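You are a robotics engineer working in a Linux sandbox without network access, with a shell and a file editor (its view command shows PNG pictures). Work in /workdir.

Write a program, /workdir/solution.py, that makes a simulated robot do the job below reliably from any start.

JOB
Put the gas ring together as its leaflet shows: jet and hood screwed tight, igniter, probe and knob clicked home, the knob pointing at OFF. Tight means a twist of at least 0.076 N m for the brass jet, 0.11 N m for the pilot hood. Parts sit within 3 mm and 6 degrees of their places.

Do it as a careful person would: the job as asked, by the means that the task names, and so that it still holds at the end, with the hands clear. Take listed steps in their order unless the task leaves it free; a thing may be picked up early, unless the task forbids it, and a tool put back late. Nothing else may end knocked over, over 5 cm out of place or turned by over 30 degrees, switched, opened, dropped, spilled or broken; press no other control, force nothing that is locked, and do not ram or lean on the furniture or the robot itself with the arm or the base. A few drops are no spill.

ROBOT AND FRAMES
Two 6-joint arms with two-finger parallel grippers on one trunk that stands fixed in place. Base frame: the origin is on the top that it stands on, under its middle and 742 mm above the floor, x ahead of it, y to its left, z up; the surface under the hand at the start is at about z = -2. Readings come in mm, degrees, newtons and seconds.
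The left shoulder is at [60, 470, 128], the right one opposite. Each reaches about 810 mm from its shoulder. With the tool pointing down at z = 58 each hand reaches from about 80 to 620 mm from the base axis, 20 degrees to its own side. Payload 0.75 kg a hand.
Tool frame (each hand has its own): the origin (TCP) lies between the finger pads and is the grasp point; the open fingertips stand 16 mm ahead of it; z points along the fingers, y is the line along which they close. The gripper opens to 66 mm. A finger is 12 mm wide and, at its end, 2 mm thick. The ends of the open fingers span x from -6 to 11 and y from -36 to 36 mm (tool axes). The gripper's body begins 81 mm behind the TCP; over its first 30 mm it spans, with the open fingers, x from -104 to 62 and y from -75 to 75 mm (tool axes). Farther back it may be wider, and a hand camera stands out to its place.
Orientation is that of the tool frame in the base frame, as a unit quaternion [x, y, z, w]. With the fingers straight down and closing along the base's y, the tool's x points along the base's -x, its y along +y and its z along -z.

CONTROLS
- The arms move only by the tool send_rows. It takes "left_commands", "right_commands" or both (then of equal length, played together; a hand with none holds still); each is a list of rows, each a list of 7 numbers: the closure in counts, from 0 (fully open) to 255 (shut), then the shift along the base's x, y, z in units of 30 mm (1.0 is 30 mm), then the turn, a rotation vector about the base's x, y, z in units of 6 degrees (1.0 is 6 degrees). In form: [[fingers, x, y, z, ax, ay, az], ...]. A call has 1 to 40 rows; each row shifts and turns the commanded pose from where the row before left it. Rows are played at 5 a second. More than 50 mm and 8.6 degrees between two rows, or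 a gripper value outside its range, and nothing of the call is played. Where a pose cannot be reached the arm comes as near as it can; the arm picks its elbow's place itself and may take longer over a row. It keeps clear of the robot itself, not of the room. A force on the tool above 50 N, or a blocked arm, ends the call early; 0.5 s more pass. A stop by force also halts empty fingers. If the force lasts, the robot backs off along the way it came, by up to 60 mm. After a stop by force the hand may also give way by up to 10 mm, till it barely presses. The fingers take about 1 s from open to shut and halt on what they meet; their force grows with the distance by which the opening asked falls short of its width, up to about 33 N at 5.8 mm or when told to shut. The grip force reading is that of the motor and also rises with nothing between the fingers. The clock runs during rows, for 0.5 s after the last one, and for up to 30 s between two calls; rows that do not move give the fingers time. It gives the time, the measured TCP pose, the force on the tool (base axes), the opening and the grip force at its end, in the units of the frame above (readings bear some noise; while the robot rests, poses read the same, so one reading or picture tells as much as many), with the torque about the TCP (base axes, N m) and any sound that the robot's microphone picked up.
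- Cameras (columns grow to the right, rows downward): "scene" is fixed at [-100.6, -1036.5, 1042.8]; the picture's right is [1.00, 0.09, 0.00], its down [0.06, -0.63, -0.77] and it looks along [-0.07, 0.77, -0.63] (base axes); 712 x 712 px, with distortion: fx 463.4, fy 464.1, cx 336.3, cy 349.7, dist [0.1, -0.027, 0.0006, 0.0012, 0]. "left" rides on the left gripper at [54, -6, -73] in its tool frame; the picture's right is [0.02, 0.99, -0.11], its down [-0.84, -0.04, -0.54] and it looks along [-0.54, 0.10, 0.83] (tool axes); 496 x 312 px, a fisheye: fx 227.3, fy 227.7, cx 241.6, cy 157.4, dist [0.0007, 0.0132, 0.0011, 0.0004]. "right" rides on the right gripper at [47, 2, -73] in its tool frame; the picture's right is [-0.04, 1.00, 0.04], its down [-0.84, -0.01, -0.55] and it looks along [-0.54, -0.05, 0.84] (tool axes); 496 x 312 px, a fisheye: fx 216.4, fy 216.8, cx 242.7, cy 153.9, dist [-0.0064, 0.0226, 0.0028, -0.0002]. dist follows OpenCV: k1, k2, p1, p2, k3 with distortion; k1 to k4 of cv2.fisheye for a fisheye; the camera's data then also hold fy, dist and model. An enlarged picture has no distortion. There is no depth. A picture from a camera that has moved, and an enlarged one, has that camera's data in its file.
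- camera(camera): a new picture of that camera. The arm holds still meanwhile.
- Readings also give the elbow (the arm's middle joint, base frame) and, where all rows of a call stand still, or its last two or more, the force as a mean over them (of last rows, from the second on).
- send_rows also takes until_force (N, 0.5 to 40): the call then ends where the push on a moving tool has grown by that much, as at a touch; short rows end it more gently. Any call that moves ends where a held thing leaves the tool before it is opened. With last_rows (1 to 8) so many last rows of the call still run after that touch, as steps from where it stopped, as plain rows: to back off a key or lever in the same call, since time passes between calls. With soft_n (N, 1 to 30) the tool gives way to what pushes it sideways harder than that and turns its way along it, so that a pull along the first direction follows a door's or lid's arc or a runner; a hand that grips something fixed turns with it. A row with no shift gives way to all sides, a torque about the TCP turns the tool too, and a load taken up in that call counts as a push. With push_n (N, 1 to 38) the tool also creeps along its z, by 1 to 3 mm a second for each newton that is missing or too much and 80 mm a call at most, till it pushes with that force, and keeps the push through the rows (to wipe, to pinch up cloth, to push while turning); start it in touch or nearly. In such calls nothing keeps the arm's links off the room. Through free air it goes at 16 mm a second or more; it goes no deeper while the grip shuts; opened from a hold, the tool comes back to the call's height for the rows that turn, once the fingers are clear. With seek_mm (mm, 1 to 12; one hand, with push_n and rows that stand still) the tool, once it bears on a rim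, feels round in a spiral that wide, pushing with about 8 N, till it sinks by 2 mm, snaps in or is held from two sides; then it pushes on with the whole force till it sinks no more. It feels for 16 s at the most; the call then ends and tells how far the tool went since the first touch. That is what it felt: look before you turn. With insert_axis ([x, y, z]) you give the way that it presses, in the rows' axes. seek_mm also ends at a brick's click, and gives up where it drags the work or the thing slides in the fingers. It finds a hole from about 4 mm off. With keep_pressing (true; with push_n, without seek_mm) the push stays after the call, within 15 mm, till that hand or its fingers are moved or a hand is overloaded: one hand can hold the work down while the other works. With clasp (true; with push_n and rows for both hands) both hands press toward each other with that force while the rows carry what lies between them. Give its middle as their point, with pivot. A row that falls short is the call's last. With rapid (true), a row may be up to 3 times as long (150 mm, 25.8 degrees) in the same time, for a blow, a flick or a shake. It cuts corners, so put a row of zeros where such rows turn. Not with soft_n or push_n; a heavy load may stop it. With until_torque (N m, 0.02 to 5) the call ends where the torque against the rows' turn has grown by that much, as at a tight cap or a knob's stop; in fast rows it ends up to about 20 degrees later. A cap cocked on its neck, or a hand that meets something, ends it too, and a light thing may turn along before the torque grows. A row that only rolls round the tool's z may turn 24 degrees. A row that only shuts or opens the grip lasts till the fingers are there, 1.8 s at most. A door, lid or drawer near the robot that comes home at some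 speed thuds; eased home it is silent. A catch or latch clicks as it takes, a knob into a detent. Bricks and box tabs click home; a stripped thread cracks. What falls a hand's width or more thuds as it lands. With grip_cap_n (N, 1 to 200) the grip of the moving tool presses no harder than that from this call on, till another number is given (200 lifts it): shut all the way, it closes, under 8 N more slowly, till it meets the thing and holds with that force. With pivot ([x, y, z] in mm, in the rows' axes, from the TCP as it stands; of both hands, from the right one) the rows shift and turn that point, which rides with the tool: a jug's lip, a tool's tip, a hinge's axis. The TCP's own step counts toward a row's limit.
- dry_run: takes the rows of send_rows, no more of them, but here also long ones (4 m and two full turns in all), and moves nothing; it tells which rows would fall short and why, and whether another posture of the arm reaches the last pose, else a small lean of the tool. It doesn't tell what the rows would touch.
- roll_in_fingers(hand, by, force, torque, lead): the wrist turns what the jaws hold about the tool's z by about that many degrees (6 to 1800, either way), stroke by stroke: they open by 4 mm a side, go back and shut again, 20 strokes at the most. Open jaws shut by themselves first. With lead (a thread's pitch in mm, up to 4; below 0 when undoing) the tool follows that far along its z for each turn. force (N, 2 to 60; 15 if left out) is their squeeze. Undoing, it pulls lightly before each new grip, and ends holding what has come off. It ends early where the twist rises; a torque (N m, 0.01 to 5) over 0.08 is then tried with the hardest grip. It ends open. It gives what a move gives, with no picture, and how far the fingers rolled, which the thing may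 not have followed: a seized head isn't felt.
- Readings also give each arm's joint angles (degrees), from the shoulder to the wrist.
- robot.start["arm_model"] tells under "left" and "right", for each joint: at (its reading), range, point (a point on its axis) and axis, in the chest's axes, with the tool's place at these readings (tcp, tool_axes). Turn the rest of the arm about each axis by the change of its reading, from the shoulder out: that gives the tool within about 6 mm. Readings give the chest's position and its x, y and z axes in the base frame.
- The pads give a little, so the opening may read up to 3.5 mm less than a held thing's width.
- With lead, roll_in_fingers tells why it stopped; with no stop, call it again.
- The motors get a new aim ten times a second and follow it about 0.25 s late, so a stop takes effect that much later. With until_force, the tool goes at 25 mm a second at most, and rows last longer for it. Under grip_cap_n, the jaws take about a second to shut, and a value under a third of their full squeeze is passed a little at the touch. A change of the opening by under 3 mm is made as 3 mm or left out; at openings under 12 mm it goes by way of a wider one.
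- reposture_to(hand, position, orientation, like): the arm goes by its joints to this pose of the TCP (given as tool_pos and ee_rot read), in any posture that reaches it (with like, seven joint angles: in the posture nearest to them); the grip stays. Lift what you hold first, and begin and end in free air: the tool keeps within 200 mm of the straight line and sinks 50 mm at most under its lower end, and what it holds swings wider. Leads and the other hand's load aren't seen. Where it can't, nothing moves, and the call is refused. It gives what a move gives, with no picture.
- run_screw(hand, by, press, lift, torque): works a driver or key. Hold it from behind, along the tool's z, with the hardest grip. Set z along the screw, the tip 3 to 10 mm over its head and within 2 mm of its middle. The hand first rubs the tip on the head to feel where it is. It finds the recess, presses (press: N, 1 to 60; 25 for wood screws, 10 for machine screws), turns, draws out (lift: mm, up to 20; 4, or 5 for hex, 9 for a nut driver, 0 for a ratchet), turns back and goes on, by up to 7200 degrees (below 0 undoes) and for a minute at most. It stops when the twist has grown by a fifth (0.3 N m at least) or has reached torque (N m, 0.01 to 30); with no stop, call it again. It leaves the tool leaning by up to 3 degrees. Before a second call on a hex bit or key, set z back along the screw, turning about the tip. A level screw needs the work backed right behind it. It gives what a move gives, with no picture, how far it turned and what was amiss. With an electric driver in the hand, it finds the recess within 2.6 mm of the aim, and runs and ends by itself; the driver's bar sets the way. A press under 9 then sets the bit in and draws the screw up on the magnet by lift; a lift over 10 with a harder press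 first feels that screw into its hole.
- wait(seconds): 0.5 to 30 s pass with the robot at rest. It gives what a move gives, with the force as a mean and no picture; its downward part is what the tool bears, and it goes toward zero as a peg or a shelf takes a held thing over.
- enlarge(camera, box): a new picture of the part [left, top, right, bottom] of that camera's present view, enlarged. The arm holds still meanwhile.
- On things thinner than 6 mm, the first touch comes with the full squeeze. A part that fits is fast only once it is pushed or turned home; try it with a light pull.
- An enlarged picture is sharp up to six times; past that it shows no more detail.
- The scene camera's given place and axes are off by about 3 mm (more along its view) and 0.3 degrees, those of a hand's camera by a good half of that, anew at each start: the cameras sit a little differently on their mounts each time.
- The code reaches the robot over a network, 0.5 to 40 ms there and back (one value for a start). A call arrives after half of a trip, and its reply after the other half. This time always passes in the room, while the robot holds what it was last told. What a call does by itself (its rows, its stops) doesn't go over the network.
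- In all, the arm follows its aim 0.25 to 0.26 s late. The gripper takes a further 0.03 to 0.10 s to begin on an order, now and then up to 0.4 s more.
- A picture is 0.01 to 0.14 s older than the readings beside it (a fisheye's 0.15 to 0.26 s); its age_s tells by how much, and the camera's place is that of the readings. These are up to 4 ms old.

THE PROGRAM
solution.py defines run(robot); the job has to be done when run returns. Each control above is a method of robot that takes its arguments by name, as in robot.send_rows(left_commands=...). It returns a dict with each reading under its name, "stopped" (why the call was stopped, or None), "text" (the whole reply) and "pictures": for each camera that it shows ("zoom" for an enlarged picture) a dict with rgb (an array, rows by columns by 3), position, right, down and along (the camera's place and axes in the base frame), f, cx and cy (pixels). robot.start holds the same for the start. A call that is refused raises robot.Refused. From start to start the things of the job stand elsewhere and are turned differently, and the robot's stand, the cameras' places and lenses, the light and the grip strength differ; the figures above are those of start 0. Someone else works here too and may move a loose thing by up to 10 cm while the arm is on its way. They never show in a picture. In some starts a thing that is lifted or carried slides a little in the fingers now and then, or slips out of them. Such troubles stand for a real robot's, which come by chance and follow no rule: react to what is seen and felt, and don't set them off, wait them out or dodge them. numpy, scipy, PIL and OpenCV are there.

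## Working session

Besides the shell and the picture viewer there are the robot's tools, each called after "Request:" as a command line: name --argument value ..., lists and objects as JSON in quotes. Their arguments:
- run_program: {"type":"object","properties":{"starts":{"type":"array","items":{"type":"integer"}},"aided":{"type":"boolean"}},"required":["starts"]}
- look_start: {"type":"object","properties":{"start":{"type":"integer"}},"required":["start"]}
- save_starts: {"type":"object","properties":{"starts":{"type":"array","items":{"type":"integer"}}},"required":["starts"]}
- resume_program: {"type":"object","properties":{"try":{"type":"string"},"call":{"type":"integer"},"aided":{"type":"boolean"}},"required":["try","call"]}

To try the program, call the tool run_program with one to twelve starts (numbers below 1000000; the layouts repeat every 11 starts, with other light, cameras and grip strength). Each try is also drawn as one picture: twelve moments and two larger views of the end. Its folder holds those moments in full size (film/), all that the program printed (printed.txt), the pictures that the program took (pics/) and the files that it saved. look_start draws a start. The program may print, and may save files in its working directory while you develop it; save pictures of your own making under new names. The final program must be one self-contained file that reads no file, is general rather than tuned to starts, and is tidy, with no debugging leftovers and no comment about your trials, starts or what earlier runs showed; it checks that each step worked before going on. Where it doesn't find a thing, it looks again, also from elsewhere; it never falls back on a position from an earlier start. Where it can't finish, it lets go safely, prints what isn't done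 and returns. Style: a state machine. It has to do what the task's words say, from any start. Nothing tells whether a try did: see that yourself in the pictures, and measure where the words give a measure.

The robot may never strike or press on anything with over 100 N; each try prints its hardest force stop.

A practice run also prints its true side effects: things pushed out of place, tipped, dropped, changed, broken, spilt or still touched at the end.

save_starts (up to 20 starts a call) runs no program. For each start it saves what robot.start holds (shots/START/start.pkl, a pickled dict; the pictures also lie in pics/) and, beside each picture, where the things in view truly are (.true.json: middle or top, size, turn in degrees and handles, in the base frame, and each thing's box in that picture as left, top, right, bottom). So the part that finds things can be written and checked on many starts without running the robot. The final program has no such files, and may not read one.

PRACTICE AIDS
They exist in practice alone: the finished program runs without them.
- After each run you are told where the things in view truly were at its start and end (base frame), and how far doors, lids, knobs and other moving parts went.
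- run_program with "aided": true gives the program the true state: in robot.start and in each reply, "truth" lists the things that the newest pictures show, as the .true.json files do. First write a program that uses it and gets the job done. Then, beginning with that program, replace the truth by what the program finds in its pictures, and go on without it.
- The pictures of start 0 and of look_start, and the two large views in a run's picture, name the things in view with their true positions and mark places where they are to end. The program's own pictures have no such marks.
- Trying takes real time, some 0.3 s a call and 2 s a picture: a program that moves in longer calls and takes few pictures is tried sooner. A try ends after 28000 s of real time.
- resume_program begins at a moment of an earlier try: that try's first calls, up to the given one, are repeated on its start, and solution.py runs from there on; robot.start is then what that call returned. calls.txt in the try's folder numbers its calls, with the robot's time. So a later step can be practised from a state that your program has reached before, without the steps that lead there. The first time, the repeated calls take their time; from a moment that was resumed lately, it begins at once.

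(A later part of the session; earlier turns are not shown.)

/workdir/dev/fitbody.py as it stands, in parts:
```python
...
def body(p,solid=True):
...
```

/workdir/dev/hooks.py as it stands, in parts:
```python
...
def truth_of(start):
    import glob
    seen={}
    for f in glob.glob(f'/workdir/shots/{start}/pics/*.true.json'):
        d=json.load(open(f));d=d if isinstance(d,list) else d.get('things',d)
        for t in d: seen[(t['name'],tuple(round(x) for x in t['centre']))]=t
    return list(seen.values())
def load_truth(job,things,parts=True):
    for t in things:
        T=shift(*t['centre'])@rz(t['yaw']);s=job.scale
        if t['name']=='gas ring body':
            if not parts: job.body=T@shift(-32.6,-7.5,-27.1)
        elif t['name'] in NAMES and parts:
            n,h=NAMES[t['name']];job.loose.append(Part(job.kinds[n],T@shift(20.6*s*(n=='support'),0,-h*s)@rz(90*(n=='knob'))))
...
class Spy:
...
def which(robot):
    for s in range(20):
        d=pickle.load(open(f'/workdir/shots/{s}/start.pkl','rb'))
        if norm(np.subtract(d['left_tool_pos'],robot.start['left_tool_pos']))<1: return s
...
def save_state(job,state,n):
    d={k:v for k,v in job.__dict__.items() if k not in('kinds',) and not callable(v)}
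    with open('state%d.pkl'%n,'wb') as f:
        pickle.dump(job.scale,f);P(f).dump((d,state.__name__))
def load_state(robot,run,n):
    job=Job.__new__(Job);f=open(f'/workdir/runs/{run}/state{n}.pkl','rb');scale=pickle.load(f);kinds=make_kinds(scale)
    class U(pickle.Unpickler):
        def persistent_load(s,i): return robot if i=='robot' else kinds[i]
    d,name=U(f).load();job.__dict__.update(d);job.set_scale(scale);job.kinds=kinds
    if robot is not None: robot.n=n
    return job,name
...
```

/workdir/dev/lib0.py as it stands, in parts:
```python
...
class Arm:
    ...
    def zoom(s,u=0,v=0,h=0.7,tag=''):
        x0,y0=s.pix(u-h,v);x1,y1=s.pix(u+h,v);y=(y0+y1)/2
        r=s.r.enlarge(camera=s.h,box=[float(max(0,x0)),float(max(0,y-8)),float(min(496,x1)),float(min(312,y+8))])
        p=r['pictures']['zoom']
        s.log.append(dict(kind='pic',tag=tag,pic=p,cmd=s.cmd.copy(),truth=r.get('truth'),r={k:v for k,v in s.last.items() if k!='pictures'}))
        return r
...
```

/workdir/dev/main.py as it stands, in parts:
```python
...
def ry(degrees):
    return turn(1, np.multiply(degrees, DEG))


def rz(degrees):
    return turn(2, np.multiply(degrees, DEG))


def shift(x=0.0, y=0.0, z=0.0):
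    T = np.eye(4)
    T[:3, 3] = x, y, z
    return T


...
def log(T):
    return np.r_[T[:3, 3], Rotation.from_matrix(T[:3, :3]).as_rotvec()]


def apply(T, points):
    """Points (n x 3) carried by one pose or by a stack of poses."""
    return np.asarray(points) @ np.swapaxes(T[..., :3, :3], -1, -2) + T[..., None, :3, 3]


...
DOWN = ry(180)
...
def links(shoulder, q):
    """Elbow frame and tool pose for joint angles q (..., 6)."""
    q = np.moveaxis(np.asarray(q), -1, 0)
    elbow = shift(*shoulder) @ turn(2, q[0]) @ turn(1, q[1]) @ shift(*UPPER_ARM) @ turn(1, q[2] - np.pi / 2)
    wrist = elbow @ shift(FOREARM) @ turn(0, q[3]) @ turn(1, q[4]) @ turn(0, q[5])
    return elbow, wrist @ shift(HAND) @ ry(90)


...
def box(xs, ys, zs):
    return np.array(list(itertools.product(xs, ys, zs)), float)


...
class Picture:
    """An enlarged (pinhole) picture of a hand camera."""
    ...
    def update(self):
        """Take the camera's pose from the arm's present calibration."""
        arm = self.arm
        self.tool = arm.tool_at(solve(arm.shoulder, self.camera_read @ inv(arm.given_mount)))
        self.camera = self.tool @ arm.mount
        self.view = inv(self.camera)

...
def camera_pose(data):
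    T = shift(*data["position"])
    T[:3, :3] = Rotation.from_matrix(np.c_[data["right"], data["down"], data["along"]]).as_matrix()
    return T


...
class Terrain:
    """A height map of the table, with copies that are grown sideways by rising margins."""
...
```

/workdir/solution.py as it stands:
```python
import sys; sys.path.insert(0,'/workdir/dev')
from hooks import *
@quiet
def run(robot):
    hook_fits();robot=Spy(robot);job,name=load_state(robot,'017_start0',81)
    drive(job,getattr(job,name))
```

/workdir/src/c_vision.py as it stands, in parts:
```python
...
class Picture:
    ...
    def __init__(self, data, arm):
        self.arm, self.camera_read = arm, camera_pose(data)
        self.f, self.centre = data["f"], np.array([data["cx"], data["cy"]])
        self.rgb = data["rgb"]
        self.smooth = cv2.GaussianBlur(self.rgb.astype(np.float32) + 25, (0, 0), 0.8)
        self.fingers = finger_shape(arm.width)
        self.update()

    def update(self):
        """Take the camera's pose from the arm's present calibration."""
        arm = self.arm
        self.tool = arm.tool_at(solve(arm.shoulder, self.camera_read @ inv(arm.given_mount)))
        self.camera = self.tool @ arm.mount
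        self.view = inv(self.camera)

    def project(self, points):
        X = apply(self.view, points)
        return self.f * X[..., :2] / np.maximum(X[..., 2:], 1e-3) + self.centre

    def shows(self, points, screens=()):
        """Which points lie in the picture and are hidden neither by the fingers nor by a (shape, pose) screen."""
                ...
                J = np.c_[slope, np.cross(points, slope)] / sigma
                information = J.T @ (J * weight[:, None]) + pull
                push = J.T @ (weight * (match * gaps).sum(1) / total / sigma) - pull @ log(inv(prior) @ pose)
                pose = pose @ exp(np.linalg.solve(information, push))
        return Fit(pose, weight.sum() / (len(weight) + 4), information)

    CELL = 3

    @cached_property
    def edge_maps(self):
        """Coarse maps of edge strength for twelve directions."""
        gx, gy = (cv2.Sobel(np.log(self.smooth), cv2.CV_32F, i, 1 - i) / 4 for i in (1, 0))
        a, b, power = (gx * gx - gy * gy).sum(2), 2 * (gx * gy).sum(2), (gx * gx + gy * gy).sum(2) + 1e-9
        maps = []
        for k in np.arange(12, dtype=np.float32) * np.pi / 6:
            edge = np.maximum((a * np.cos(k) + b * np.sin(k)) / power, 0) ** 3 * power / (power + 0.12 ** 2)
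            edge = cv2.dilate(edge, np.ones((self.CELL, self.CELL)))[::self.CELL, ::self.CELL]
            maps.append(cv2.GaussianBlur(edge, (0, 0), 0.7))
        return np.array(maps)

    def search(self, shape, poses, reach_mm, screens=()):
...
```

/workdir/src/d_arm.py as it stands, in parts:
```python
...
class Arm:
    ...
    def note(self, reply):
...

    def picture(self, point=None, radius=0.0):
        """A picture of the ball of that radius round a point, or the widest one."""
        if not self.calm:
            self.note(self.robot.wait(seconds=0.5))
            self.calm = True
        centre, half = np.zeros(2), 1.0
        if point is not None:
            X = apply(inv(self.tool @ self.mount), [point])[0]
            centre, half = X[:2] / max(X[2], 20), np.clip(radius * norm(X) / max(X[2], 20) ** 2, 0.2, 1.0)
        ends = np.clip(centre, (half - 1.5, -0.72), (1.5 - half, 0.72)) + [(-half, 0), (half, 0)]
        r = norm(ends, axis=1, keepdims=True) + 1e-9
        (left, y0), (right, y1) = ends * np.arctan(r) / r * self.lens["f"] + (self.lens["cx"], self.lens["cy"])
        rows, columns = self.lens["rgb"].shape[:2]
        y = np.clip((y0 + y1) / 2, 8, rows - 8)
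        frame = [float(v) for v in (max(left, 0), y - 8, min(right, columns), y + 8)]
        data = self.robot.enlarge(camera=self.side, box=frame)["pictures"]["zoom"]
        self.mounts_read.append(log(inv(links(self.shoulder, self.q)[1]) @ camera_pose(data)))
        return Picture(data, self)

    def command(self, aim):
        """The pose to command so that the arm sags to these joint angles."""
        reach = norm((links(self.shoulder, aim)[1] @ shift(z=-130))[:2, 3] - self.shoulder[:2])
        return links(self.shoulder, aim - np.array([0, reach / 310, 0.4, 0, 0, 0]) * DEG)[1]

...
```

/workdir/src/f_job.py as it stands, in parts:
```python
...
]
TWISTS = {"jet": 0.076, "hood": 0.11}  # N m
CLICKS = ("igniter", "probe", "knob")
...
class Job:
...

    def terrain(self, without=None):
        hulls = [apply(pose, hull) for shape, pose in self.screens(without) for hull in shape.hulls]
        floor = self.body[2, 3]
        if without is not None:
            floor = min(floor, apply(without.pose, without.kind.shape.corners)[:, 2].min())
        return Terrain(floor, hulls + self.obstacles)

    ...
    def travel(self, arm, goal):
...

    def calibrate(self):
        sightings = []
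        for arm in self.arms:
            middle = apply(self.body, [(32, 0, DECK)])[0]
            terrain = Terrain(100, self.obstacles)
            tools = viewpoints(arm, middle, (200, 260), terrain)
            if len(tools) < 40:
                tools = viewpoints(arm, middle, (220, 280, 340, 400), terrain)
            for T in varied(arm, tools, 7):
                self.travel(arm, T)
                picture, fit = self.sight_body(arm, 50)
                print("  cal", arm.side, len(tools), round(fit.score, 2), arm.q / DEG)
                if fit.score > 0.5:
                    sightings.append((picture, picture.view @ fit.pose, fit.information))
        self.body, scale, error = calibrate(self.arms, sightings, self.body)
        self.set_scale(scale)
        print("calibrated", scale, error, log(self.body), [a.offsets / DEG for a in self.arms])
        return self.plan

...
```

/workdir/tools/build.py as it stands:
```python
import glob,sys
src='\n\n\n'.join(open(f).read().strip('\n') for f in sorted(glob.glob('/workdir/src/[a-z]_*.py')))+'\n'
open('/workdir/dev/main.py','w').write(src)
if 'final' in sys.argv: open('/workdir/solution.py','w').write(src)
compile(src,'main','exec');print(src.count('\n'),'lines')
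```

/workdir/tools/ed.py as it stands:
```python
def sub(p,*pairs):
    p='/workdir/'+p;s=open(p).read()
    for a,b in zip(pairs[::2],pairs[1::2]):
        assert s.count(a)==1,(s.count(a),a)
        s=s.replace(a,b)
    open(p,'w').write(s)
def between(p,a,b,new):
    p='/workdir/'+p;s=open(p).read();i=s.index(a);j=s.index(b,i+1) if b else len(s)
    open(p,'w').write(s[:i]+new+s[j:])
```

```bash
cd /workdir && cat > /tmp/e.py <<'E'
import sys; sys.path.insert(0,'/workdir/tools')
from ed import *
between('src/d_arm.py','    def picture(','    def command(','''    def zoom(self, centre, half):
        """A picture of a square of the camera's view."""
        if not self.calm:
            self.note(self.robot.wait(seconds=0.5))
            self.calm = True
        size = np.array(self.lens["rgb"].shape[1::-1])
        half = np.clip(half, 42, size[1] / 2)
        centre = np.clip(centre, half, size - half)
        data = self.robot.enlarge(camera=self.side, box=np.r_[centre - half, centre + half].tolist())["pictures"]["zoom"]
        self.mounts_read.append(log(inv(links(self.shoulder, self.q)[1]) @ camera_pose(data)))
        return Picture(data, self)

    def picture(self, point, radius):
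        """A picture of the ball of that radius round a point."""
        X = apply(inv(self.tool @ self.mount), [point])[0]
        aside = norm(X[:2]) + 1e-9
        centre = X[:2] / aside * np.arctan2(aside, X[2]) * self.lens["f"] + (self.lens["cx"], self.lens["cy"])
        return self.zoom(centre, np.arctan2(radius, norm(X)) * self.lens["f"])

    def panorama(self):
        """Overlapping pictures of what the camera sees beyond the fingertips."""
        return [self.zoom((self.lens["cx"] + aside, 0), 88) for aside in (-115, 0, 115)]

''')
sub('src/f_job.py','''    def calibrate(self):
''','''    def survey(self):
        self.overviews, self.tiles = [], []
        for arm in self.arms[::-1]:
            for radius, heading in SURVEY[arm.side]:
                self.travel(arm, shift(*arm.shoulder[:2]) @ rz(heading) @ shift(radius, 0, 265) @ ry(-8) @ DOWN)
                self.overviews.append(arm.zoom((arm.lens["cx"], 0), np.inf))
                self.tiles += arm.panorama()
        return self.calibrate

    def calibrate(self):
''','''TWISTS =''','''SURVEY = {"right": [(330, 72), (430, 72), (430, 50), (330, 45), (200, 70), (200, 30), (430, 25)],
          "left": [(200, 10), (430, 10), (330, -8), (430, -25), (430, -55), (330, -72), (330, -40), (200, -35), (200, -75)]}
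TWISTS =''','''    def terrain(self, without=None):
''','''    def terrain(self, without=None):
        if self.body is None:
            return Terrain(100, self.obstacles)
''','''            terrain = Terrain(100, self.obstacles)''','''            terrain = Terrain(100, self.obstacles + [box((480, 900), (-900, 900), (250,))])''')
E
python3 /tmp/e.py && python3 tools/build.py
cat > dev/exp4.py <<'E'
import sys; sys.path.insert(0,'/workdir/dev')
from hooks import *
@quiet
def run(robot):
    n=which(robot);robot=Spy(robot,False);job=Job(robot);t=time.time()
    job.survey();print(time.time()-t,robot.last['time'])
    load_truth(job,truth_of(n),False)
    job.calibrate()
    for p in job.overviews+job.tiles: p.raw=p.camera;p.smooth=None;p.update()
    save_state(job,job.plan,0);print(time.time()-t);print('.')
E
cp dev/exp4.py solution.py; df -h /workdir | tail -1; free -g | head -2
```

```text
1145 lines
/dev/vda        252G  2.2G   79G   3% /
               total        used        free      shared  buff/cache   available
Mem:               3           0           3           0           0           3
```

Request:
run_program --starts '[0,3]'

```text
start 0: the program ran to its end; ended at 135 s after 142 calls; force stops 0; side effects: none; picture: runs/021_start0/film.png
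truly, at the start (base frame, mm): gas ring body middle [250.0, 175.0, 25.0], turned -174.0 degrees; air collar middle [467.0, 501.0, 17.0], turned -120.0 degrees; burner dish middle [293.0, 440.0, 10.0], turned 9.0 degrees; burner cross middle [438.0, 374.0, 20.0], turned -86.0 degrees; burner head middle [425.0, 232.0, 7.0], turned 129.0 degrees; burner head middle [564.0, 435.0, 7.0], turned 26.0 degrees; burner head middle [127.0, -34.0, 7.0], turned -96.0 degrees; burner head middle [445.0, 92.0, 7.0], turned -91.0 degrees; pan support middle [343.0, -123.0, 49.0], turned -74.0 degrees; pan support middle [388.0, -110.0, 49.0], turned -74.0 degrees; pan support middle [433.0, -97.0, 49.0], turned -74.0 degrees; pan support middle [477.0, -84.0, 49.0], turned -74.0 degrees; brass jet middle [214.0, -37.0, 6.0], turned 117.0 degrees; pilot hood middle [456.0, 181.0, 5.0], turned -119.0 degrees; spark igniter middle [401.0, -210.0, 33.0], turned -13.0 degrees; flame probe middle [464.0, -195.0, 33.0], turned -4.0 degrees
truly, at the end (base frame, mm): gas ring body middle [250.0, 175.0, 25.0], turned -174.0 degrees; air collar middle [467.0, 501.0, 17.0], turned -120.0 degrees; burner dish middle [293.0, 440.0, 10.0], turned 9.0 degrees; burner cross middle [438.0, 374.0, 20.0], turned -86.0 degrees; burner head middle [425.0, 232.0, 7.0], turned 129.0 degrees; burner head middle [564.0, 435.0, 7.0], turned 26.0 degrees; burner head middle [127.0, -34.0, 7.0], turned -96.0 degrees; burner head middle [445.0, 92.0, 7.0], turned -91.0 degrees; pan support middle [343.0, -123.0, 49.0], turned -74.0 degrees; pan support middle [388.0, -110.0, 49.0], turned -74.0 degrees; pan support middle [433.0, -97.0, 49.0], turned -74.0 degrees; pan support middle [477.0, -84.0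, 49.0], turned -74.0 degrees; brass jet middle [214.0, -37.0, 6.0], turned 117.0 degrees; pilot hood middle [456.0, 181.0, 5.0], turned -119.0 degrees; spark igniter middle [401.0, -210.0, 33.0], turned -13.0 degrees; flame probe middle [464.0, -195.0, 33.0], turned -4.0 degrees
calibrated 0.9970891854949275 0.5382228912995419 [285.89 188.1   -1.69  -0.    -0.    -3.03] [array([ 0.37, -0.52, -0.04, -0.61, -0.81,  2.16]), array([-0.84,  0.08,  0.01,  3.05, -1.45, -1.44])]
116.47145771980286
.

start 3: the program ran to its end; ended at 136 s after 142 calls; force stops 0; side effects: none; picture: runs/021_start3/film.png
truly, at the start (base frame, mm): gas ring body middle [217.0, 177.0, 23.0], turned 84.0 degrees; air collar middle [483.0, 529.0, 14.0], turned 162.0 degrees; burner dish middle [254.0, 463.0, 6.0], turned 70.0 degrees; burner cross middle [447.0, 420.0, 17.0], turned -104.0 degrees; burner head middle [416.0, 243.0, 4.0], turned 58.0 degrees; burner head middle [112.0, -73.0, 4.0], turned 59.0 degrees; burner head middle [473.0, 53.0, 4.0], turned 10.0 degrees; burner head middle [428.0, 325.0, 4.0], turned -95.0 degrees; pan support middle [291.0, -116.0, 47.0], turned 21.0 degrees; pan support middle [338.0, -86.0, 47.0], turned -80.0 degrees; pan support middle [385.0, -77.0, 47.0], turned -80.0 degrees; pan support middle [433.0, -69.0, 47.0], turned -80.0 degrees; brass jet middle [179.0, -31.0, 2.0], turned 47.0 degrees; pilot hood middle [375.0, 167.0, 2.0], turned 68.0 degrees; spark igniter middle [331.0, -157.0, 30.0], turned 19.0 degrees; flame probe middle [413.0, -143.0, 30.0], turned -142.0 degrees
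truly, at the end (base frame, mm): gas ring body middle [217.0, 177.0, 23.0], turned 84.0 degrees; air collar middle [483.0, 529.0, 14.0], turned 162.0 degrees; burner dish middle [254.0, 463.0, 6.0], turned 70.0 degrees; burner cross middle [447.0, 420.0, 17.0], turned -104.0 degrees; burner head middle [416.0, 243.0, 4.0], turned 58.0 degrees; burner head middle [112.0, -73.0, 4.0], turned 59.0 degrees; burner head middle [428.0, 325.0, 4.0], turned -95.0 degrees; pan support middle [291.0, -116.0, 47.0], turned 21.0 degrees; pan support middle [338.0, -86.0, 47.0], turned -80.0 degrees; pan support middle [385.0, -77.0, 47.0], turned -80.0 degrees; pan support middle [433.0, -69.0, 47.0], turned -80.0 degrees; brass jet middle [179.0, -31.0, 2.0], turned 47.0 degrees; pilot hood middle [375.0, 167.0, 2.0], turned 68.0 degrees; spark igniter middle [331.0, -157.0, 30.0], turned 19.0 degrees; flame probe middle [413.0, -143.0, 30.0], turned -142.0 degrees; gas knob middle [472.0, 164.0, 6.0], turned -69.0 degrees
calibrated 1.0252501828305982 0.6642016497048343 [217.28 145.69  -5.19   0.     0.     1.47] [array([-1.43, -0.17,  0.01,  5.66,  2.03,  0.34]), array([ 0.62, -0.28, -0.1 , -0.57,  0.1 ,  1.03])]
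111.20823884010315
.
```

```bash
cd /workdir; cat runs/021*/log.txt | cut -c1-200; du -sh runs/021*
```

```text
62.985836029052734 54.2
  cal left 105 0.78 [-39.36  26.74  67.3  -10.97 108.33 142.29]
  cal left 105 0.77 [-92.26   2.6  106.2   39.4   85.28 130.  ]
  cal left 105 0.77 [-53.03 -38.52 137.94   4.58  49.67 119.97]
  cal left 105 0.79 [-13.78 -10.18 123.66 -38.5   82.52  50.37]
  cal left 105 0.78 [ -24.2   -16.92  122.76  -31.26   64.59 -152.76]
  cal left 105 0.76 [ -97.9   -24.98  136.19   42.91   58.9  -155.19]
  cal left 105 0.76 [ -70.29   31.79   59.39   14.75  110.3  -154.21]
  cal right 37 0.77 [  81.86   44.87   40.51  -22.53   70.14 -141.11]
  cal right 37 0.78 [  55.3    44.39   38.63   25.98   78.9  -122.68]
  cal right 37 0.78 [ 72.14  -8.18 107.9  -14.73  33.71 -91.82]
  cal right 37 0.77 [52.05 11.68 75.98 32.93 78.23 -3.78]
  cal right 37 0.76 [76.27 32.48 39.57  5.84 85.   71.21]
  cal right 37 0.76 [83.95 11.25 85.3  -8.09 48.84 79.31]
  cal right 37 0.76 [ 51.2   39.73  37.18  39.04  79.11 144.63]
calibrated 0.9970891854949275 0.5382228912995419 [285.89 188.1   -1.69  -0.    -0.    -3.03] [array([ 0.37, -0.52, -0.04, -0.61, -0.81,  2.16]), array([-0.84,  0.08,  0.01,  3.05, -1.45, -1.44])]
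116.47145771980286
.
56.88700985908508 53.7
  cal left 113 0.77 [-102.3   -18.57  129.92   37.02   64.97 -152.76]
  cal left 113 0.76 [ -48.5    18.5    74.85  -14.69  100.5  -139.43]
  cal left 113 0.78 [ -53.34  -31.19  130.45  -12.78   53.45 -133.35]
  cal left 113 0.77 [-15.82 -18.25 131.82 -46.68  76.66 -38.02]
  cal left 113 0.78 [-37.93 -44.74 145.97 -19.17  48.82 103.35]
  cal left 113 0.76 [-93.98   1.98 104.02  34.53  84.1  132.74]
  cal left 113 0.77 [-38.9   22.77  74.49 -16.18 102.9  144.4 ]
  cal right 43 0.78 [  84.04   41.27   45.38  -19.3    66.48 -138.1 ]
  cal right 43 0.78 [  51.82   35.24   46.15   30.39   77.52 -123.08]
  cal right 43 0.78 [ 72.26  -3.69  94.83  -7.12  52.72 -54.09]
  cal right 43 0.79 [48.11  3.67 95.01 46.93 69.38 26.64]
  cal right 43 0.77 [82.05 27.1  37.3   1.61 96.49 79.01]
  cal right 43 0.77 [ 84.64  17.15  84.67 -11.31  48.43  84.44]
  cal right 43 0.77 [ 52.42  34.46  46.12  42.71  79.16 144.33]
calibrated 1.0252501828305982 0.6642016497048343 [217.28 145.69  -5.19   0.     0.     1.47] [array([-1.43, -0.17,  0.01,  5.66,  2.03,  0.34]), array([ 0.62, -0.28, -0.1 , -0.57,  0.1 ,  1.03])]
111.20823884010315
.
76M	runs/021_start0
73M	runs/021_start3
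```

Request:
run_program --starts '[1,13,4,16,6,18,8,9,10]'

```text
start 1: the program ran to its end; ended at 134 s after 142 calls; force stops 0; side effects: none; picture: runs/022_start1/film.png
truly, at the start (base frame, mm): gas ring body middle [115.0, 240.0, 20.0], turned 8.0 degrees; air collar middle [411.0, 597.0, 11.0], turned 152.0 degrees; burner dish middle [226.0, 563.0, 3.0], turned 110.0 degrees; burner cross middle [517.0, 574.0, 14.0], turned -82.0 degrees; burner head middle [442.0, 387.0, 1.0], turned 19.0 degrees; burner head middle [338.0, 244.0, 1.0], turned 8.0 degrees; burner head middle [256.0, -25.0, 1.0], turned -100.0 degrees; burner head middle [361.0, 310.0, 1.0], turned 82.0 degrees; pan support middle [333.0, 1.0, 45.0], turned -90.0 degrees; pan support middle [382.0, 1.0, 45.0], turned -90.0 degrees; pan support middle [431.0, 2.0, 45.0], turned -90.0 degrees; pan support middle [480.0, 2.0, 45.0], turned -90.0 degrees; brass jet middle [112.0, 16.0, -1.0], turned -18.0 degrees; pilot hood middle [389.0, 406.0, -1.0], turned -10.0 degrees; spark igniter middle [368.0, -85.0, 30.0], turned -90.0 degrees; flame probe middle [446.0, -85.0, 30.0], turned -90.0 degrees
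truly, at the end (base frame, mm): gas ring body middle [115.0, 240.0, 20.0], turned 8.0 degrees; air collar middle [411.0, 597.0, 11.0], turned 152.0 degrees; burner dish middle [226.0, 563.0, 3.0], turned 110.0 degrees; burner cross middle [517.0, 574.0, 14.0], turned -82.0 degrees; burner head middle [442.0, 387.0, 1.0], turned 19.0 degrees; burner head middle [338.0, 244.0, 1.0], turned 8.0 degrees; burner head middle [256.0, -25.0, 1.0], turned -100.0 degrees; burner head middle [361.0, 310.0, 1.0], turned 82.0 degrees; pan support middle [333.0, 1.0, 45.0], turned -90.0 degrees; pan support middle [382.0, 1.0, 45.0], turned -90.0 degrees; pan support middle [431.0, 2.0, 45.0], turned -90.0 degrees; pan support middle [480.0, 2.0, 45.0], turned -90.0 degrees; brass jet middle [112.0, 16.0, -1.0], turned -18.0 degrees; pilot hood middle [389.0, 406.0, -1.0], turned -10.0 degrees; spark igniter middle [368.0, -85.0, 30.0], turned -90.0 degrees; gas knob middle [418.0, 244.0, 3.0], turned -82.0 degrees
calibrated 1.0508101515125503 2.901998673828451 [ 85.69 225.5   -7.05   0.     0.     0.13] [array([ 0.36, -0.2 , -0.17, -3.75, -1.67,  0.62]), array([-0.76, -0.56, -0.61,  1.04,  1.71, -0.42])]
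123.14172720909119
.

start 13: the program ran to its end; ended at 132 s after 143 calls; force stops 0; side effects: none; picture: runs/022_start13/film.png
truly, at the start (base frame, mm): gas ring body middle [246.0, 96.0, 18.0], turned 87.0 degrees; air collar middle [240.0, 343.0, 9.0], turned 47.0 degrees; burner dish middle [302.0, 493.0, 2.0], turned 61.0 degrees; burner cross middle [506.0, 434.0, 12.0], turned 135.0 degrees; burner head middle [407.0, 153.0, -1.0], turned -64.0 degrees; burner head middle [432.0, 267.0, -1.0], turned 100.0 degrees; burner head middle [490.0, 278.0, -1.0], turned -155.0 degrees; burner head middle [494.0, 178.0, -1.0], turned -50.0 degrees; pan support middle [331.0, -142.0, 42.0], turned -90.0 degrees; pan support middle [378.0, -142.0, 42.0], turned -90.0 degrees; pan support middle [425.0, -141.0, 42.0], turned -90.0 degrees; pan support middle [472.0, -141.0, 42.0], turned -90.0 degrees; brass jet middle [204.0, -133.0, -2.0], turned 15.0 degrees; pilot hood middle [86.0, 33.0, -3.0], turned -137.0 degrees; spark igniter middle [364.0, -224.0, 27.0], turned -90.0 degrees; flame probe middle [443.0, -198.0, 25.0], turned 78.0 degrees
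truly, at the end (base frame, mm): gas ring body middle [246.0, 96.0, 18.0], turned 87.0 degrees; air collar middle [240.0, 343.0, 9.0], turned 47.0 degrees; burner dish middle [302.0, 493.0, 2.0], turned 61.0 degrees; burner cross middle [506.0, 434.0, 12.0], turned 135.0 degrees; burner head middle [407.0, 153.0, -1.0], turned -64.0 degrees; burner head middle [432.0, 267.0, -1.0], turned 100.0 degrees; burner head middle [490.0, 278.0, -1.0], turned -155.0 degrees; burner head middle [494.0, 178.0, -1.0], turned -50.0 degrees; pan support middle [331.0, -142.0, 42.0], turned -90.0 degrees; pan support middle [378.0, -142.0, 42.0], turned -90.0 degrees; pan support middle [425.0, -141.0, 42.0], turned -90.0 degrees; pan support middle [472.0, -141.0, 42.0], turned -90.0 degrees; brass jet middle [204.0, -133.0, -2.0], turned 15.0 degrees; pilot hood middle [86.0, 33.0, -3.0], turned -137.0 degrees; spark igniter middle [364.0, -224.0, 27.0], turned -90.0 degrees; flame probe middle [443.0, -198.0, 25.0], turned 78.0 degrees
calibrated 1.0054416631792717 0.5660744034593331 [251.74  64.54 -10.56   0.     0.     1.52] [array([ 0.48, -0.11,  0.45, -0.51,  0.04,  2.  ]), array([-0.06,  0.11,  0.41,  1.33, -1.45,  7.44])]
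121.06327033042908
.

start 4: the program ran to its end; ended at 139 s after 144 calls; force stops 0; side effects: none; picture: runs/022_start4/film.png
truly, at the start (base frame, mm): gas ring body middle [224.0, 129.0, 22.0], turned 169.0 degrees; air collar middle [520.0, 469.0, 14.0], turned -158.0 degrees; burner dish middle [256.0, 448.0, 6.0], turned 19.0 degrees; burner cross middle [426.0, 399.0, 17.0], turned -88.0 degrees; burner head middle [161.0, -172.0, 4.0], turned -19.0 degrees; burner head middle [438.0, 230.0, 4.0], turned -98.0 degrees; burner head middle [455.0, 162.0, 4.0], turned -74.0 degrees; burner head middle [466.0, 64.0, 4.0], turned -97.0 degrees; pan support middle [270.0, -82.0, 47.0], turned -93.0 degrees; pan support middle [318.0, -85.0, 47.0], turned -93.0 degrees; pan support middle [366.0, -87.0, 47.0], turned -93.0 degrees; pan support middle [415.0, -89.0, 47.0], turned -93.0 degrees; brass jet middle [166.0, -84.0, 2.0], turned -79.0 degrees; pilot hood middle [451.0, 304.0, 2.0], turned -42.0 degrees; spark igniter middle [300.0, -169.0, 32.0], turned -93.0 degrees; flame probe middle [368.0, -196.0, 30.0], turned 70.0 degrees
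truly, at the end (base frame, mm): gas ring body middle [224.0, 129.0, 22.0], turned 169.0 degrees; air collar middle [520.0, 469.0, 14.0], turned -158.0 degrees; burner dish middle [256.0, 448.0, 6.0], turned 19.0 degrees; burner cross middle [426.0, 399.0, 17.0], turned -88.0 degrees; burner head middle [161.0, -172.0, 4.0], turned -19.0 degrees; burner head middle [438.0, 230.0, 4.0], turned -98.0 degrees; burner head middle [455.0, 162.0, 4.0], turned -74.0 degrees; burner head middle [466.0, 64.0, 4.0], turned -97.0 degrees; pan support middle [270.0, -82.0, 47.0], turned -93.0 degrees; pan support middle [318.0, -85.0, 47.0], turned -93.0 degrees; pan support middle [366.0, -87.0, 47.0], turned -93.0 degrees; pan support middle [415.0, -89.0, 47.0], turned -93.0 degrees; brass jet middle [166.0, -84.0, 2.0], turned -79.0 degrees; pilot hood middle [451.0, 304.0, 2.0], turned -42.0 degrees; spark igniter middle [300.0, -169.0, 32.0], turned -93.0 degrees; flame probe middle [368.0, -196.0, 30.0], turned 70.0 degrees
calibrated 1.0327160263922919 0.4972777106442122 [262.24 131.84  -5.59   0.     0.     2.95] [array([-0.82, -0.25, -0.2 ,  2.14, -1.21, -5.23]), array([-1.08,  0.18,  0.56,  2.42, -0.36,  1.55])]
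125.61792516708374
.

start 16: the program ran to its end; ended at 138 s after 142 calls; force stops 0; side effects: none; picture: runs/022_start16/film.png
truly, at the start (base frame, mm): gas ring body middle [327.0, 125.0, 22.0], turned -85.0 degrees; air collar middle [437.0, 369.0, 14.0], turned 107.0 degrees; burner dish middle [234.0, 389.0, 6.0], turned -106.0 degrees; burner cross middle [545.0, 429.0, 17.0], turned 164.0 degrees; burner head middle [486.0, 235.0, 4.0], turned -164.0 degrees; burner head middle [143.0, -88.0, 4.0], turned 148.0 degrees; burner head middle [476.0, 78.0, 4.0], turned -73.0 degrees; burner head middle [226.0, -138.0, 4.0], turned -145.0 degrees; pan support middle [329.0, -121.0, 46.0], turned -97.0 degrees; pan support middle [375.0, -127.0, 46.0], turned -97.0 degrees; pan support middle [421.0, -133.0, 46.0], turned -97.0 degrees; pan support middle [467.0, -139.0, 46.0], turned -97.0 degrees; brass jet middle [184.0, 91.0, 3.0], turned 22.0 degrees; pilot hood middle [137.0, 1.0, 2.0], turned 98.0 degrees; spark igniter middle [369.0, -184.0, 29.0], turned 153.0 degrees; flame probe middle [419.0, -189.0, 29.0], turned 46.0 degrees
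truly, at the end (base frame, mm): gas ring body middle [327.0, 125.0, 22.0], turned -85.0 degrees; air collar middle [437.0, 369.0, 14.0], turned 107.0 degrees; burner dish middle [234.0, 389.0, 6.0], turned -106.0 degrees; burner cross middle [545.0, 429.0, 17.0], turned 164.0 degrees; burner head middle [486.0, 235.0, 4.0], turned -164.0 degrees; burner head middle [143.0, -88.0, 4.0], turned 148.0 degrees; burner head middle [476.0, 78.0, 4.0], turned -73.0 degrees; burner head middle [226.0, -138.0, 4.0], turned -145.0 degrees; pan support middle [329.0, -121.0, 46.0], turned -97.0 degrees; pan support middle [375.0, -127.0, 46.0], turned -97.0 degrees; pan support middle [421.0, -133.0, 46.0], turned -97.0 degrees; pan support middle [467.0, -139.0, 46.0], turned -97.0 degrees; brass jet middle [184.0, 91.0, 3.0], turned 22.0 degrees; pilot hood middle [137.0, 1.0, 2.0], turned 98.0 degrees; spark igniter middle [369.0, -184.0, 29.0], turned 153.0 degrees; flame probe middle [419.0, -189.0, 29.0], turned 46.0 degrees
calibrated 0.9898367640155016 0.5495572816623637 [317.74 151.56  -4.26   0.     0.    -1.49] [array([-0.24, -0.22, -0.44, -1.6 , -1.29, -0.94]), array([-0.4 , -0.3 , -0.55, -1.69,  3.47, -2.48])]
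129.48679447174072
.

start 6: the program ran to its end; ended at 136 s after 141 calls; force stops 0; side effects: none; picture: runs/022_start6/film.png
truly, at the start (base frame, mm): gas ring body middle [318.0, 59.0, 26.0], turned -103.0 degrees; air collar middle [522.0, 411.0, 17.0], turned 34.0 degrees; burner dish middle [316.0, 347.0, 10.0], turned 170.0 degrees; burner cross middle [467.0, 280.0, 20.0], turned -96.0 degrees; burner head middle [499.0, 195.0, 7.0], turned 74.0 degrees; burner head middle [514.0, 146.0, 7.0], turned -84.0 degrees; burner head middle [503.0, -34.0, 7.0], turned 2.0 degrees; burner head middle [518.0, 36.0, 7.0], turned -76.0 degrees; pan support middle [302.0, -182.0, 50.0], turned -93.0 degrees; pan support middle [349.0, -185.0, 50.0], turned -93.0 degrees; pan support middle [396.0, -187.0, 50.0], turned -93.0 degrees; pan support middle [443.0, -189.0, 50.0], turned -93.0 degrees; brass jet middle [137.0, -43.0, 6.0], turned 33.0 degrees; pilot hood middle [212.0, -187.0, 5.0], turned 120.0 degrees; spark igniter middle [324.0, -289.0, 33.0], turned -66.0 degrees; flame probe middle [408.0, -250.0, 33.0], turned 156.0 degrees
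truly, at the end (base frame, mm): gas ring body middle [318.0, 59.0, 26.0], turned -103.0 degrees; air collar middle [522.0, 411.0, 17.0], turned 34.0 degrees; burner dish middle [316.0, 347.0, 10.0], turned 170.0 degrees; burner cross middle [467.0, 280.0, 20.0], turned -96.0 degrees; burner head middle [499.0, 195.0, 7.0], turned 74.0 degrees; burner head middle [514.0, 146.0, 7.0], turned -84.0 degrees; burner head middle [503.0, -34.0, 7.0], turned 2.0 degrees; burner head middle [518.0, 36.0, 7.0], turned -76.0 degrees; pan support middle [302.0, -182.0, 50.0], turned -93.0 degrees; pan support middle [349.0, -185.0, 50.0], turned -93.0 degrees; pan support middle [396.0, -187.0, 50.0], turned -93.0 degrees; pan support middle [443.0, -189.0, 50.0], turned -93.0 degrees; brass jet middle [137.0, -43.0, 6.0], turned 33.0 degrees; pilot hood middle [212.0, -187.0, 5.0], turned 120.0 degrees; spark igniter middle [324.0, -289.0, 33.0], turned -66.0 degrees; flame probe middle [408.0, -250.0, 33.0], turned 156.0 degrees
calibrated 1.011336695193171 0.4828895488126436 [316.28  88.87  -1.59  -0.    -0.    -1.8 ] [array([ 0.29, -0.04,  0.65, -2.09, -1.19,  3.39]), array([ 0.58,  0.24, -0.23, -3.2 ,  1.71, -1.34])]
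120.11528706550598
.

start 18: the program ran to its end; ended at 133 s after 142 calls; force stops 0; side effects: none; picture: runs/022_start18/film.png
truly, at the start (base frame, mm): gas ring body middle [232.0, 142.0, 24.0], turned -96.0 degrees; air collar middle [414.0, 455.0, 15.0], turned 95.0 degrees; burner dish middle [248.0, 400.0, 7.0], turned -80.0 degrees; burner cross middle [479.0, 385.0, 18.0], turned -97.0 degrees; burner head middle [437.0, 203.0, 5.0], turned -101.0 degrees; burner head middle [479.0, 168.0, 5.0], turned -51.0 degrees; burner head middle [457.0, 58.0, 5.0], turned -75.0 degrees; burner head middle [132.0, -285.0, 5.0], turned -55.0 degrees; pan support middle [295.0, -139.0, 48.0], turned -92.0 degrees; pan support middle [343.0, -141.0, 48.0], turned -92.0 degrees; pan support middle [391.0, -143.0, 48.0], turned -92.0 degrees; pan support middle [439.0, -145.0, 48.0], turned -92.0 degrees; brass jet middle [201.0, -187.0, 3.0], turned 173.0 degrees; pilot hood middle [491.0, -225.0, 3.0], turned 93.0 degrees; spark igniter middle [325.0, -225.0, 33.0], turned -92.0 degrees; flame probe middle [423.0, -215.0, 31.0], turned -34.0 degrees
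truly, at the end (base frame, mm): gas ring body middle [232.0, 142.0, 24.0], turned -96.0 degrees; air collar middle [414.0, 455.0, 15.0], turned 95.0 degrees; burner dish middle [248.0, 400.0, 7.0], turned -80.0 degrees; burner cross middle [479.0, 385.0, 18.0], turned -97.0 degrees; burner head middle [437.0, 203.0, 5.0], turned -101.0 degrees; burner head middle [479.0, 168.0, 5.0], turned -51.0 degrees; burner head middle [457.0, 58.0, 5.0], turned -75.0 degrees; burner head middle [132.0, -285.0, 5.0], turned -55.0 degrees; pan support middle [295.0, -139.0, 48.0], turned -92.0 degrees; pan support middle [343.0, -141.0, 48.0], turned -92.0 degrees; pan support middle [391.0, -143.0, 48.0], turned -92.0 degrees; pan support middle [439.0, -145.0, 48.0], turned -92.0 degrees; brass jet middle [201.0, -187.0, 3.0], turned 173.0 degrees; spark igniter middle [325.0, -225.0, 33.0], turned -92.0 degrees; flame probe middle [423.0, -215.0, 31.0], turned -34.0 degrees; gas knob middle [445.0, -20.0, 7.0], turned -92.0 degrees
calibrated 1.0299978241330394 0.5498253217636374 [225.44 178.8   -4.57  -0.    -0.    -1.67] [array([ 0.18,  0.26, -0.  , -0.17,  0.85, -2.26]), array([-0.91,  0.2 , -0.19,  3.64,  0.23,  0.01])]
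123.15340185165405
.

start 8: the program ran to its end; ended at 140 s after 143 calls; force stops 0; side effects: none; picture: runs/022_start8/film.png
truly, at the start (base frame, mm): gas ring body middle [231.0, 63.0, 20.0], turned -178.0 degrees; air collar middle [552.0, 465.0, 12.0], turned 19.0 degrees; burner dish middle [253.0, 372.0, 4.0], turned -88.0 degrees; burner cross middle [446.0, 357.0, 14.0], turned -82.0 degrees; burner head middle [148.0, -99.0, 1.0], turned -82.0 degrees; burner head middle [425.0, 175.0, 1.0], turned -69.0 degrees; burner head middle [538.0, -157.0, 1.0], turned -70.0 degrees; burner head middle [497.0, 260.0, 1.0], turned 97.0 degrees; pan support middle [284.0, -171.0, 45.0], turned -83.0 degrees; pan support middle [333.0, -165.0, 45.0], turned -83.0 degrees; pan support middle [381.0, -159.0, 45.0], turned -83.0 degrees; pan support middle [429.0, -153.0, 45.0], turned -83.0 degrees; brass jet middle [197.0, -87.0, 0.0], turned -170.0 degrees; pilot hood middle [408.0, -12.0, -1.0], turned -152.0 degrees; spark igniter middle [310.0, -242.0, 28.0], turned 104.0 degrees; flame probe middle [406.0, -242.0, 30.0], turned -83.0 degrees
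truly, at the end (base frame, mm): gas ring body middle [231.0, 63.0, 20.0], turned -178.0 degrees; air collar middle [552.0, 465.0, 12.0], turned 19.0 degrees; burner dish middle [253.0, 372.0, 4.0], turned -88.0 degrees; burner cross middle [446.0, 357.0, 14.0], turned -82.0 degrees; burner head middle [148.0, -99.0, 1.0], turned -82.0 degrees; burner head middle [425.0, 175.0, 1.0], turned -69.0 degrees; burner head middle [538.0, -157.0, 1.0], turned -70.0 degrees; burner head middle [497.0, 260.0, 1.0], turned 97.0 degrees; pan support middle [284.0, -171.0, 45.0], turned -83.0 degrees; pan support middle [333.0, -165.0, 45.0], turned -83.0 degrees; pan support middle [381.0, -159.0, 45.0], turned -83.0 degrees; pan support middle [429.0, -153.0, 45.0], turned -83.0 degrees; brass jet middle [197.0, -87.0, 0.0], turned -170.0 degrees; pilot hood middle [408.0, -12.0, -1.0], turned -152.0 degrees; spark igniter middle [310.0, -242.0, 28.0], turned 104.0 degrees; flame probe middle [406.0, -242.0, 30.0], turned -83.0 degrees
calibrated 1.0428100054781804 0.46607113410752593 [265.95  69.44  -7.87  -0.    -0.    -3.12] [array([-0.57, -0.31, -0.07,  0.49, -0.95,  0.82]), array([ 0.37,  0.18,  0.35, -2.38,  0.34,  0.8 ])]
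128.48543620109558
.

start 9: the program ran to its end; ended at 130 s after 141 calls; force stops 0; side effects: none; picture: runs/022_start9/film.png
truly, at the start (base frame, mm): gas ring body middle [241.0, 151.0, 23.0], turned -175.0 degrees; air collar middle [183.0, 349.0, 15.0], turned -82.0 degrees; burner dish middle [327.0, 363.0, 7.0], turned 17.0 degrees; burner cross middle [486.0, 438.0, 18.0], turned 111.0 degrees; burner head middle [594.0, 433.0, 5.0], turned -86.0 degrees; burner head middle [195.0, -152.0, 5.0], turned 118.0 degrees; burner head middle [460.0, 332.0, 5.0], turned 81.0 degrees; burner head middle [345.0, -34.0, 5.0], turned -95.0 degrees; pan support middle [305.0, -130.0, 48.0], turned -87.0 degrees; pan support middle [353.0, -127.0, 48.0], turned -87.0 degrees; pan support middle [401.0, -124.0, 48.0], turned -87.0 degrees; pan support middle [449.0, -122.0, 48.0], turned -87.0 degrees; brass jet middle [164.0, -11.0, 3.0], turned 1.0 degrees; pilot hood middle [433.0, 153.0, 3.0], turned 126.0 degrees; spark igniter middle [405.0, -202.0, 31.0], turned 88.0 degrees; flame probe middle [352.0, -185.0, 31.0], turned 29.0 degrees
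truly, at the end (base frame, mm): gas ring body middle [241.0, 151.0, 23.0], turned -175.0 degrees; air collar middle [183.0, 349.0, 15.0], turned -82.0 degrees; burner dish middle [327.0, 363.0, 7.0], turned 17.0 degrees; burner cross middle [486.0, 438.0, 18.0], turned 111.0 degrees; burner head middle [594.0, 433.0, 5.0], turned -86.0 degrees; burner head middle [195.0, -152.0, 5.0], turned 118.0 degrees; burner head middle [460.0, 332.0, 5.0], turned 81.0 degrees; burner head middle [345.0, -34.0, 5.0], turned -95.0 degrees; pan support middle [305.0, -130.0, 48.0], turned -87.0 degrees; pan support middle [353.0, -127.0, 48.0], turned -87.0 degrees; pan support middle [401.0, -124.0, 48.0], turned -87.0 degrees; pan support middle [449.0, -122.0, 48.0], turned -87.0 degrees; brass jet middle [164.0, -11.0, 3.0], turned 1.0 degrees; pilot hood middle [433.0, 153.0, 3.0], turned 126.0 degrees; spark igniter middle [405.0, -202.0, 31.0], turned 88.0 degrees; flame probe middle [352.0, -185.0, 31.0], turned 29.0 degrees
calibrated 1.023219895844208 0.8882673550285953 [270.22 163.5   -4.41  -0.    -0.    -3.04] [array([ 0.61, -0.57, -0.27, -1.13,  1.69, -3.07]), array([-0.72, -0.31, -0.09,  3.25,  0.13,  1.12])]
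117.04313945770264
.

start 10: the program ran to its end; ended at 139 s after 142 calls; force stops 0; side effects: none; picture: runs/022_start10/film.png
truly, at the start (base frame, mm): gas ring body middle [307.0, 137.0, 27.0], turned -83.0 degrees; air collar middle [419.0, 510.0, 18.0], turned -154.0 degrees; burner dish middle [269.0, 420.0, 10.0], turned -20.0 degrees; burner cross middle [438.0, 369.0, 21.0], turned -70.0 degrees; burner head middle [395.0, 447.0, 8.0], turned -82.0 degrees; burner head middle [473.0, 270.0, 8.0], turned -102.0 degrees; burner head middle [461.0, 190.0, 8.0], turned -112.0 degrees; burner head middle [505.0, 115.0, 8.0], turned -103.0 degrees; pan support middle [352.0, -82.0, 53.0], turned -88.0 degrees; pan support middle [402.0, -81.0, 53.0], turned -88.0 degrees; pan support middle [451.0, -79.0, 53.0], turned -88.0 degrees; pan support middle [501.0, -77.0, 53.0], turned -88.0 degrees; brass jet middle [122.0, 42.0, 6.0], turned 51.0 degrees; pilot hood middle [179.0, -296.0, 6.0], turned 77.0 degrees; spark igniter middle [452.0, -155.0, 35.0], turned -48.0 degrees; flame probe middle [382.0, -146.0, 35.0], turned -131.0 degrees
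truly, at the end (base frame, mm): gas ring body middle [307.0, 137.0, 27.0], turned -83.0 degrees; air collar middle [419.0, 510.0, 18.0], turned -154.0 degrees; burner dish middle [269.0, 420.0, 10.0], turned -20.0 degrees; burner cross middle [438.0, 369.0, 21.0], turned -70.0 degrees; burner head middle [395.0, 447.0, 8.0], turned -82.0 degrees; burner head middle [473.0, 270.0, 8.0], turned -102.0 degrees; burner head middle [461.0, 190.0, 8.0], turned -112.0 degrees; burner head middle [505.0, 115.0, 8.0], turned -103.0 degrees; pan support middle [352.0, -82.0, 53.0], turned -88.0 degrees; pan support middle [402.0, -81.0, 53.0], turned -88.0 degrees; pan support middle [451.0, -79.0, 53.0], turned -88.0 degrees; pan support middle [501.0, -77.0, 53.0], turned -88.0 degrees; brass jet middle [122.0, 42.0, 6.0], turned 51.0 degrees; pilot hood middle [179.0, -296.0, 6.0], turned 77.0 degrees; spark igniter middle [452.0, -155.0, 35.0], turned -48.0 degrees; flame probe middle [382.0, -146.0, 35.0], turned -131.0 degrees
calibrated 1.0565681240155114 2.989224755105109 [291.32 167.51  -0.9    0.     0.    -1.45] [array([-0.02, -0.06,  0.18, -0.92,  0.1 ,  0.41]), array([ 0.54,  1.22,  0.22, -2.68,  1.28, -1.67])]
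129.33599710464478
.
```

```bash
cd /workdir
python3 - <<'E'
import sys; sys.path.insert(0,'/workdir/tools')
from ed import *
sub('src/c_vision.py','''        self.smooth = cv2.GaussianBlur(self.rgb.astype(np.float32) + 25, (0, 0), 0.8)
''','','''    def update(self):''','''    @cached_property
    def smooth(self):
        return cv2.GaussianBlur(self.rgb.astype(np.float32) + 25, (0, 0), 0.8)

    def update(self):''')
E
cat >> dev/hooks.py <<'E'
SURVEYS={n:('021' if n in(0,3) else '022')+f'_start{n}' for n in (0,1,13,3,4,16,6,18,8,9,10)}
def survey_of(n):
    job=load_state(None,SURVEYS[n],0)[0]
    for p in job.overviews+job.tiles: del p.smooth
    return job
E
python3 tools/build.py; cat > dev/t.py <<'E'
from hooks import *
ims=[]
for n in SURVEYS:
    job=survey_of(n)
    X,Y=np.meshgrid(np.arange(800,-50,-2.2),np.arange(750,-650,-2.2),indexing='ij')
    P=np.stack([X,Y,0*X+job.body[2,3]+5],-1).reshape(-1,3)
    best=np.full(len(P),1e9);im=np.zeros((len(P),3),np.uint8)
    for p in job.overviews:
        s=p.shows(P);d=norm(P[:,:2]-p.camera[:2,3],axis=1);s&=d<best;best[s]=d[s]
        u=p.project(P[s]).round().astype(int);im[s]=p.rgb[u[:,1],u[:,0]]
    im=im.reshape(*X.shape,3).copy();cv2.putText(im,str(n),(5,25),0,.9,(255,255,0),2);ims.append(im)
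print(job.overviews[0].rgb.shape,job.overviews[0].f,[(p.rgb.shape,p.f) for p in job.tiles[:3]])
ims.append(0*im)
cv2.imwrite('../pics/m.png',np.vstack([np.hstack(ims[i:i+3]) for i in range(0,12,3)])[...,::-1])
E
cd dev; python3 t.py
```

```text
1148 lines
(496, 496, 3) 245.8 [((496, 496, 3), 347.9), ((496, 496, 3), 516.4), ((496, 496, 3), 347.9)]
```

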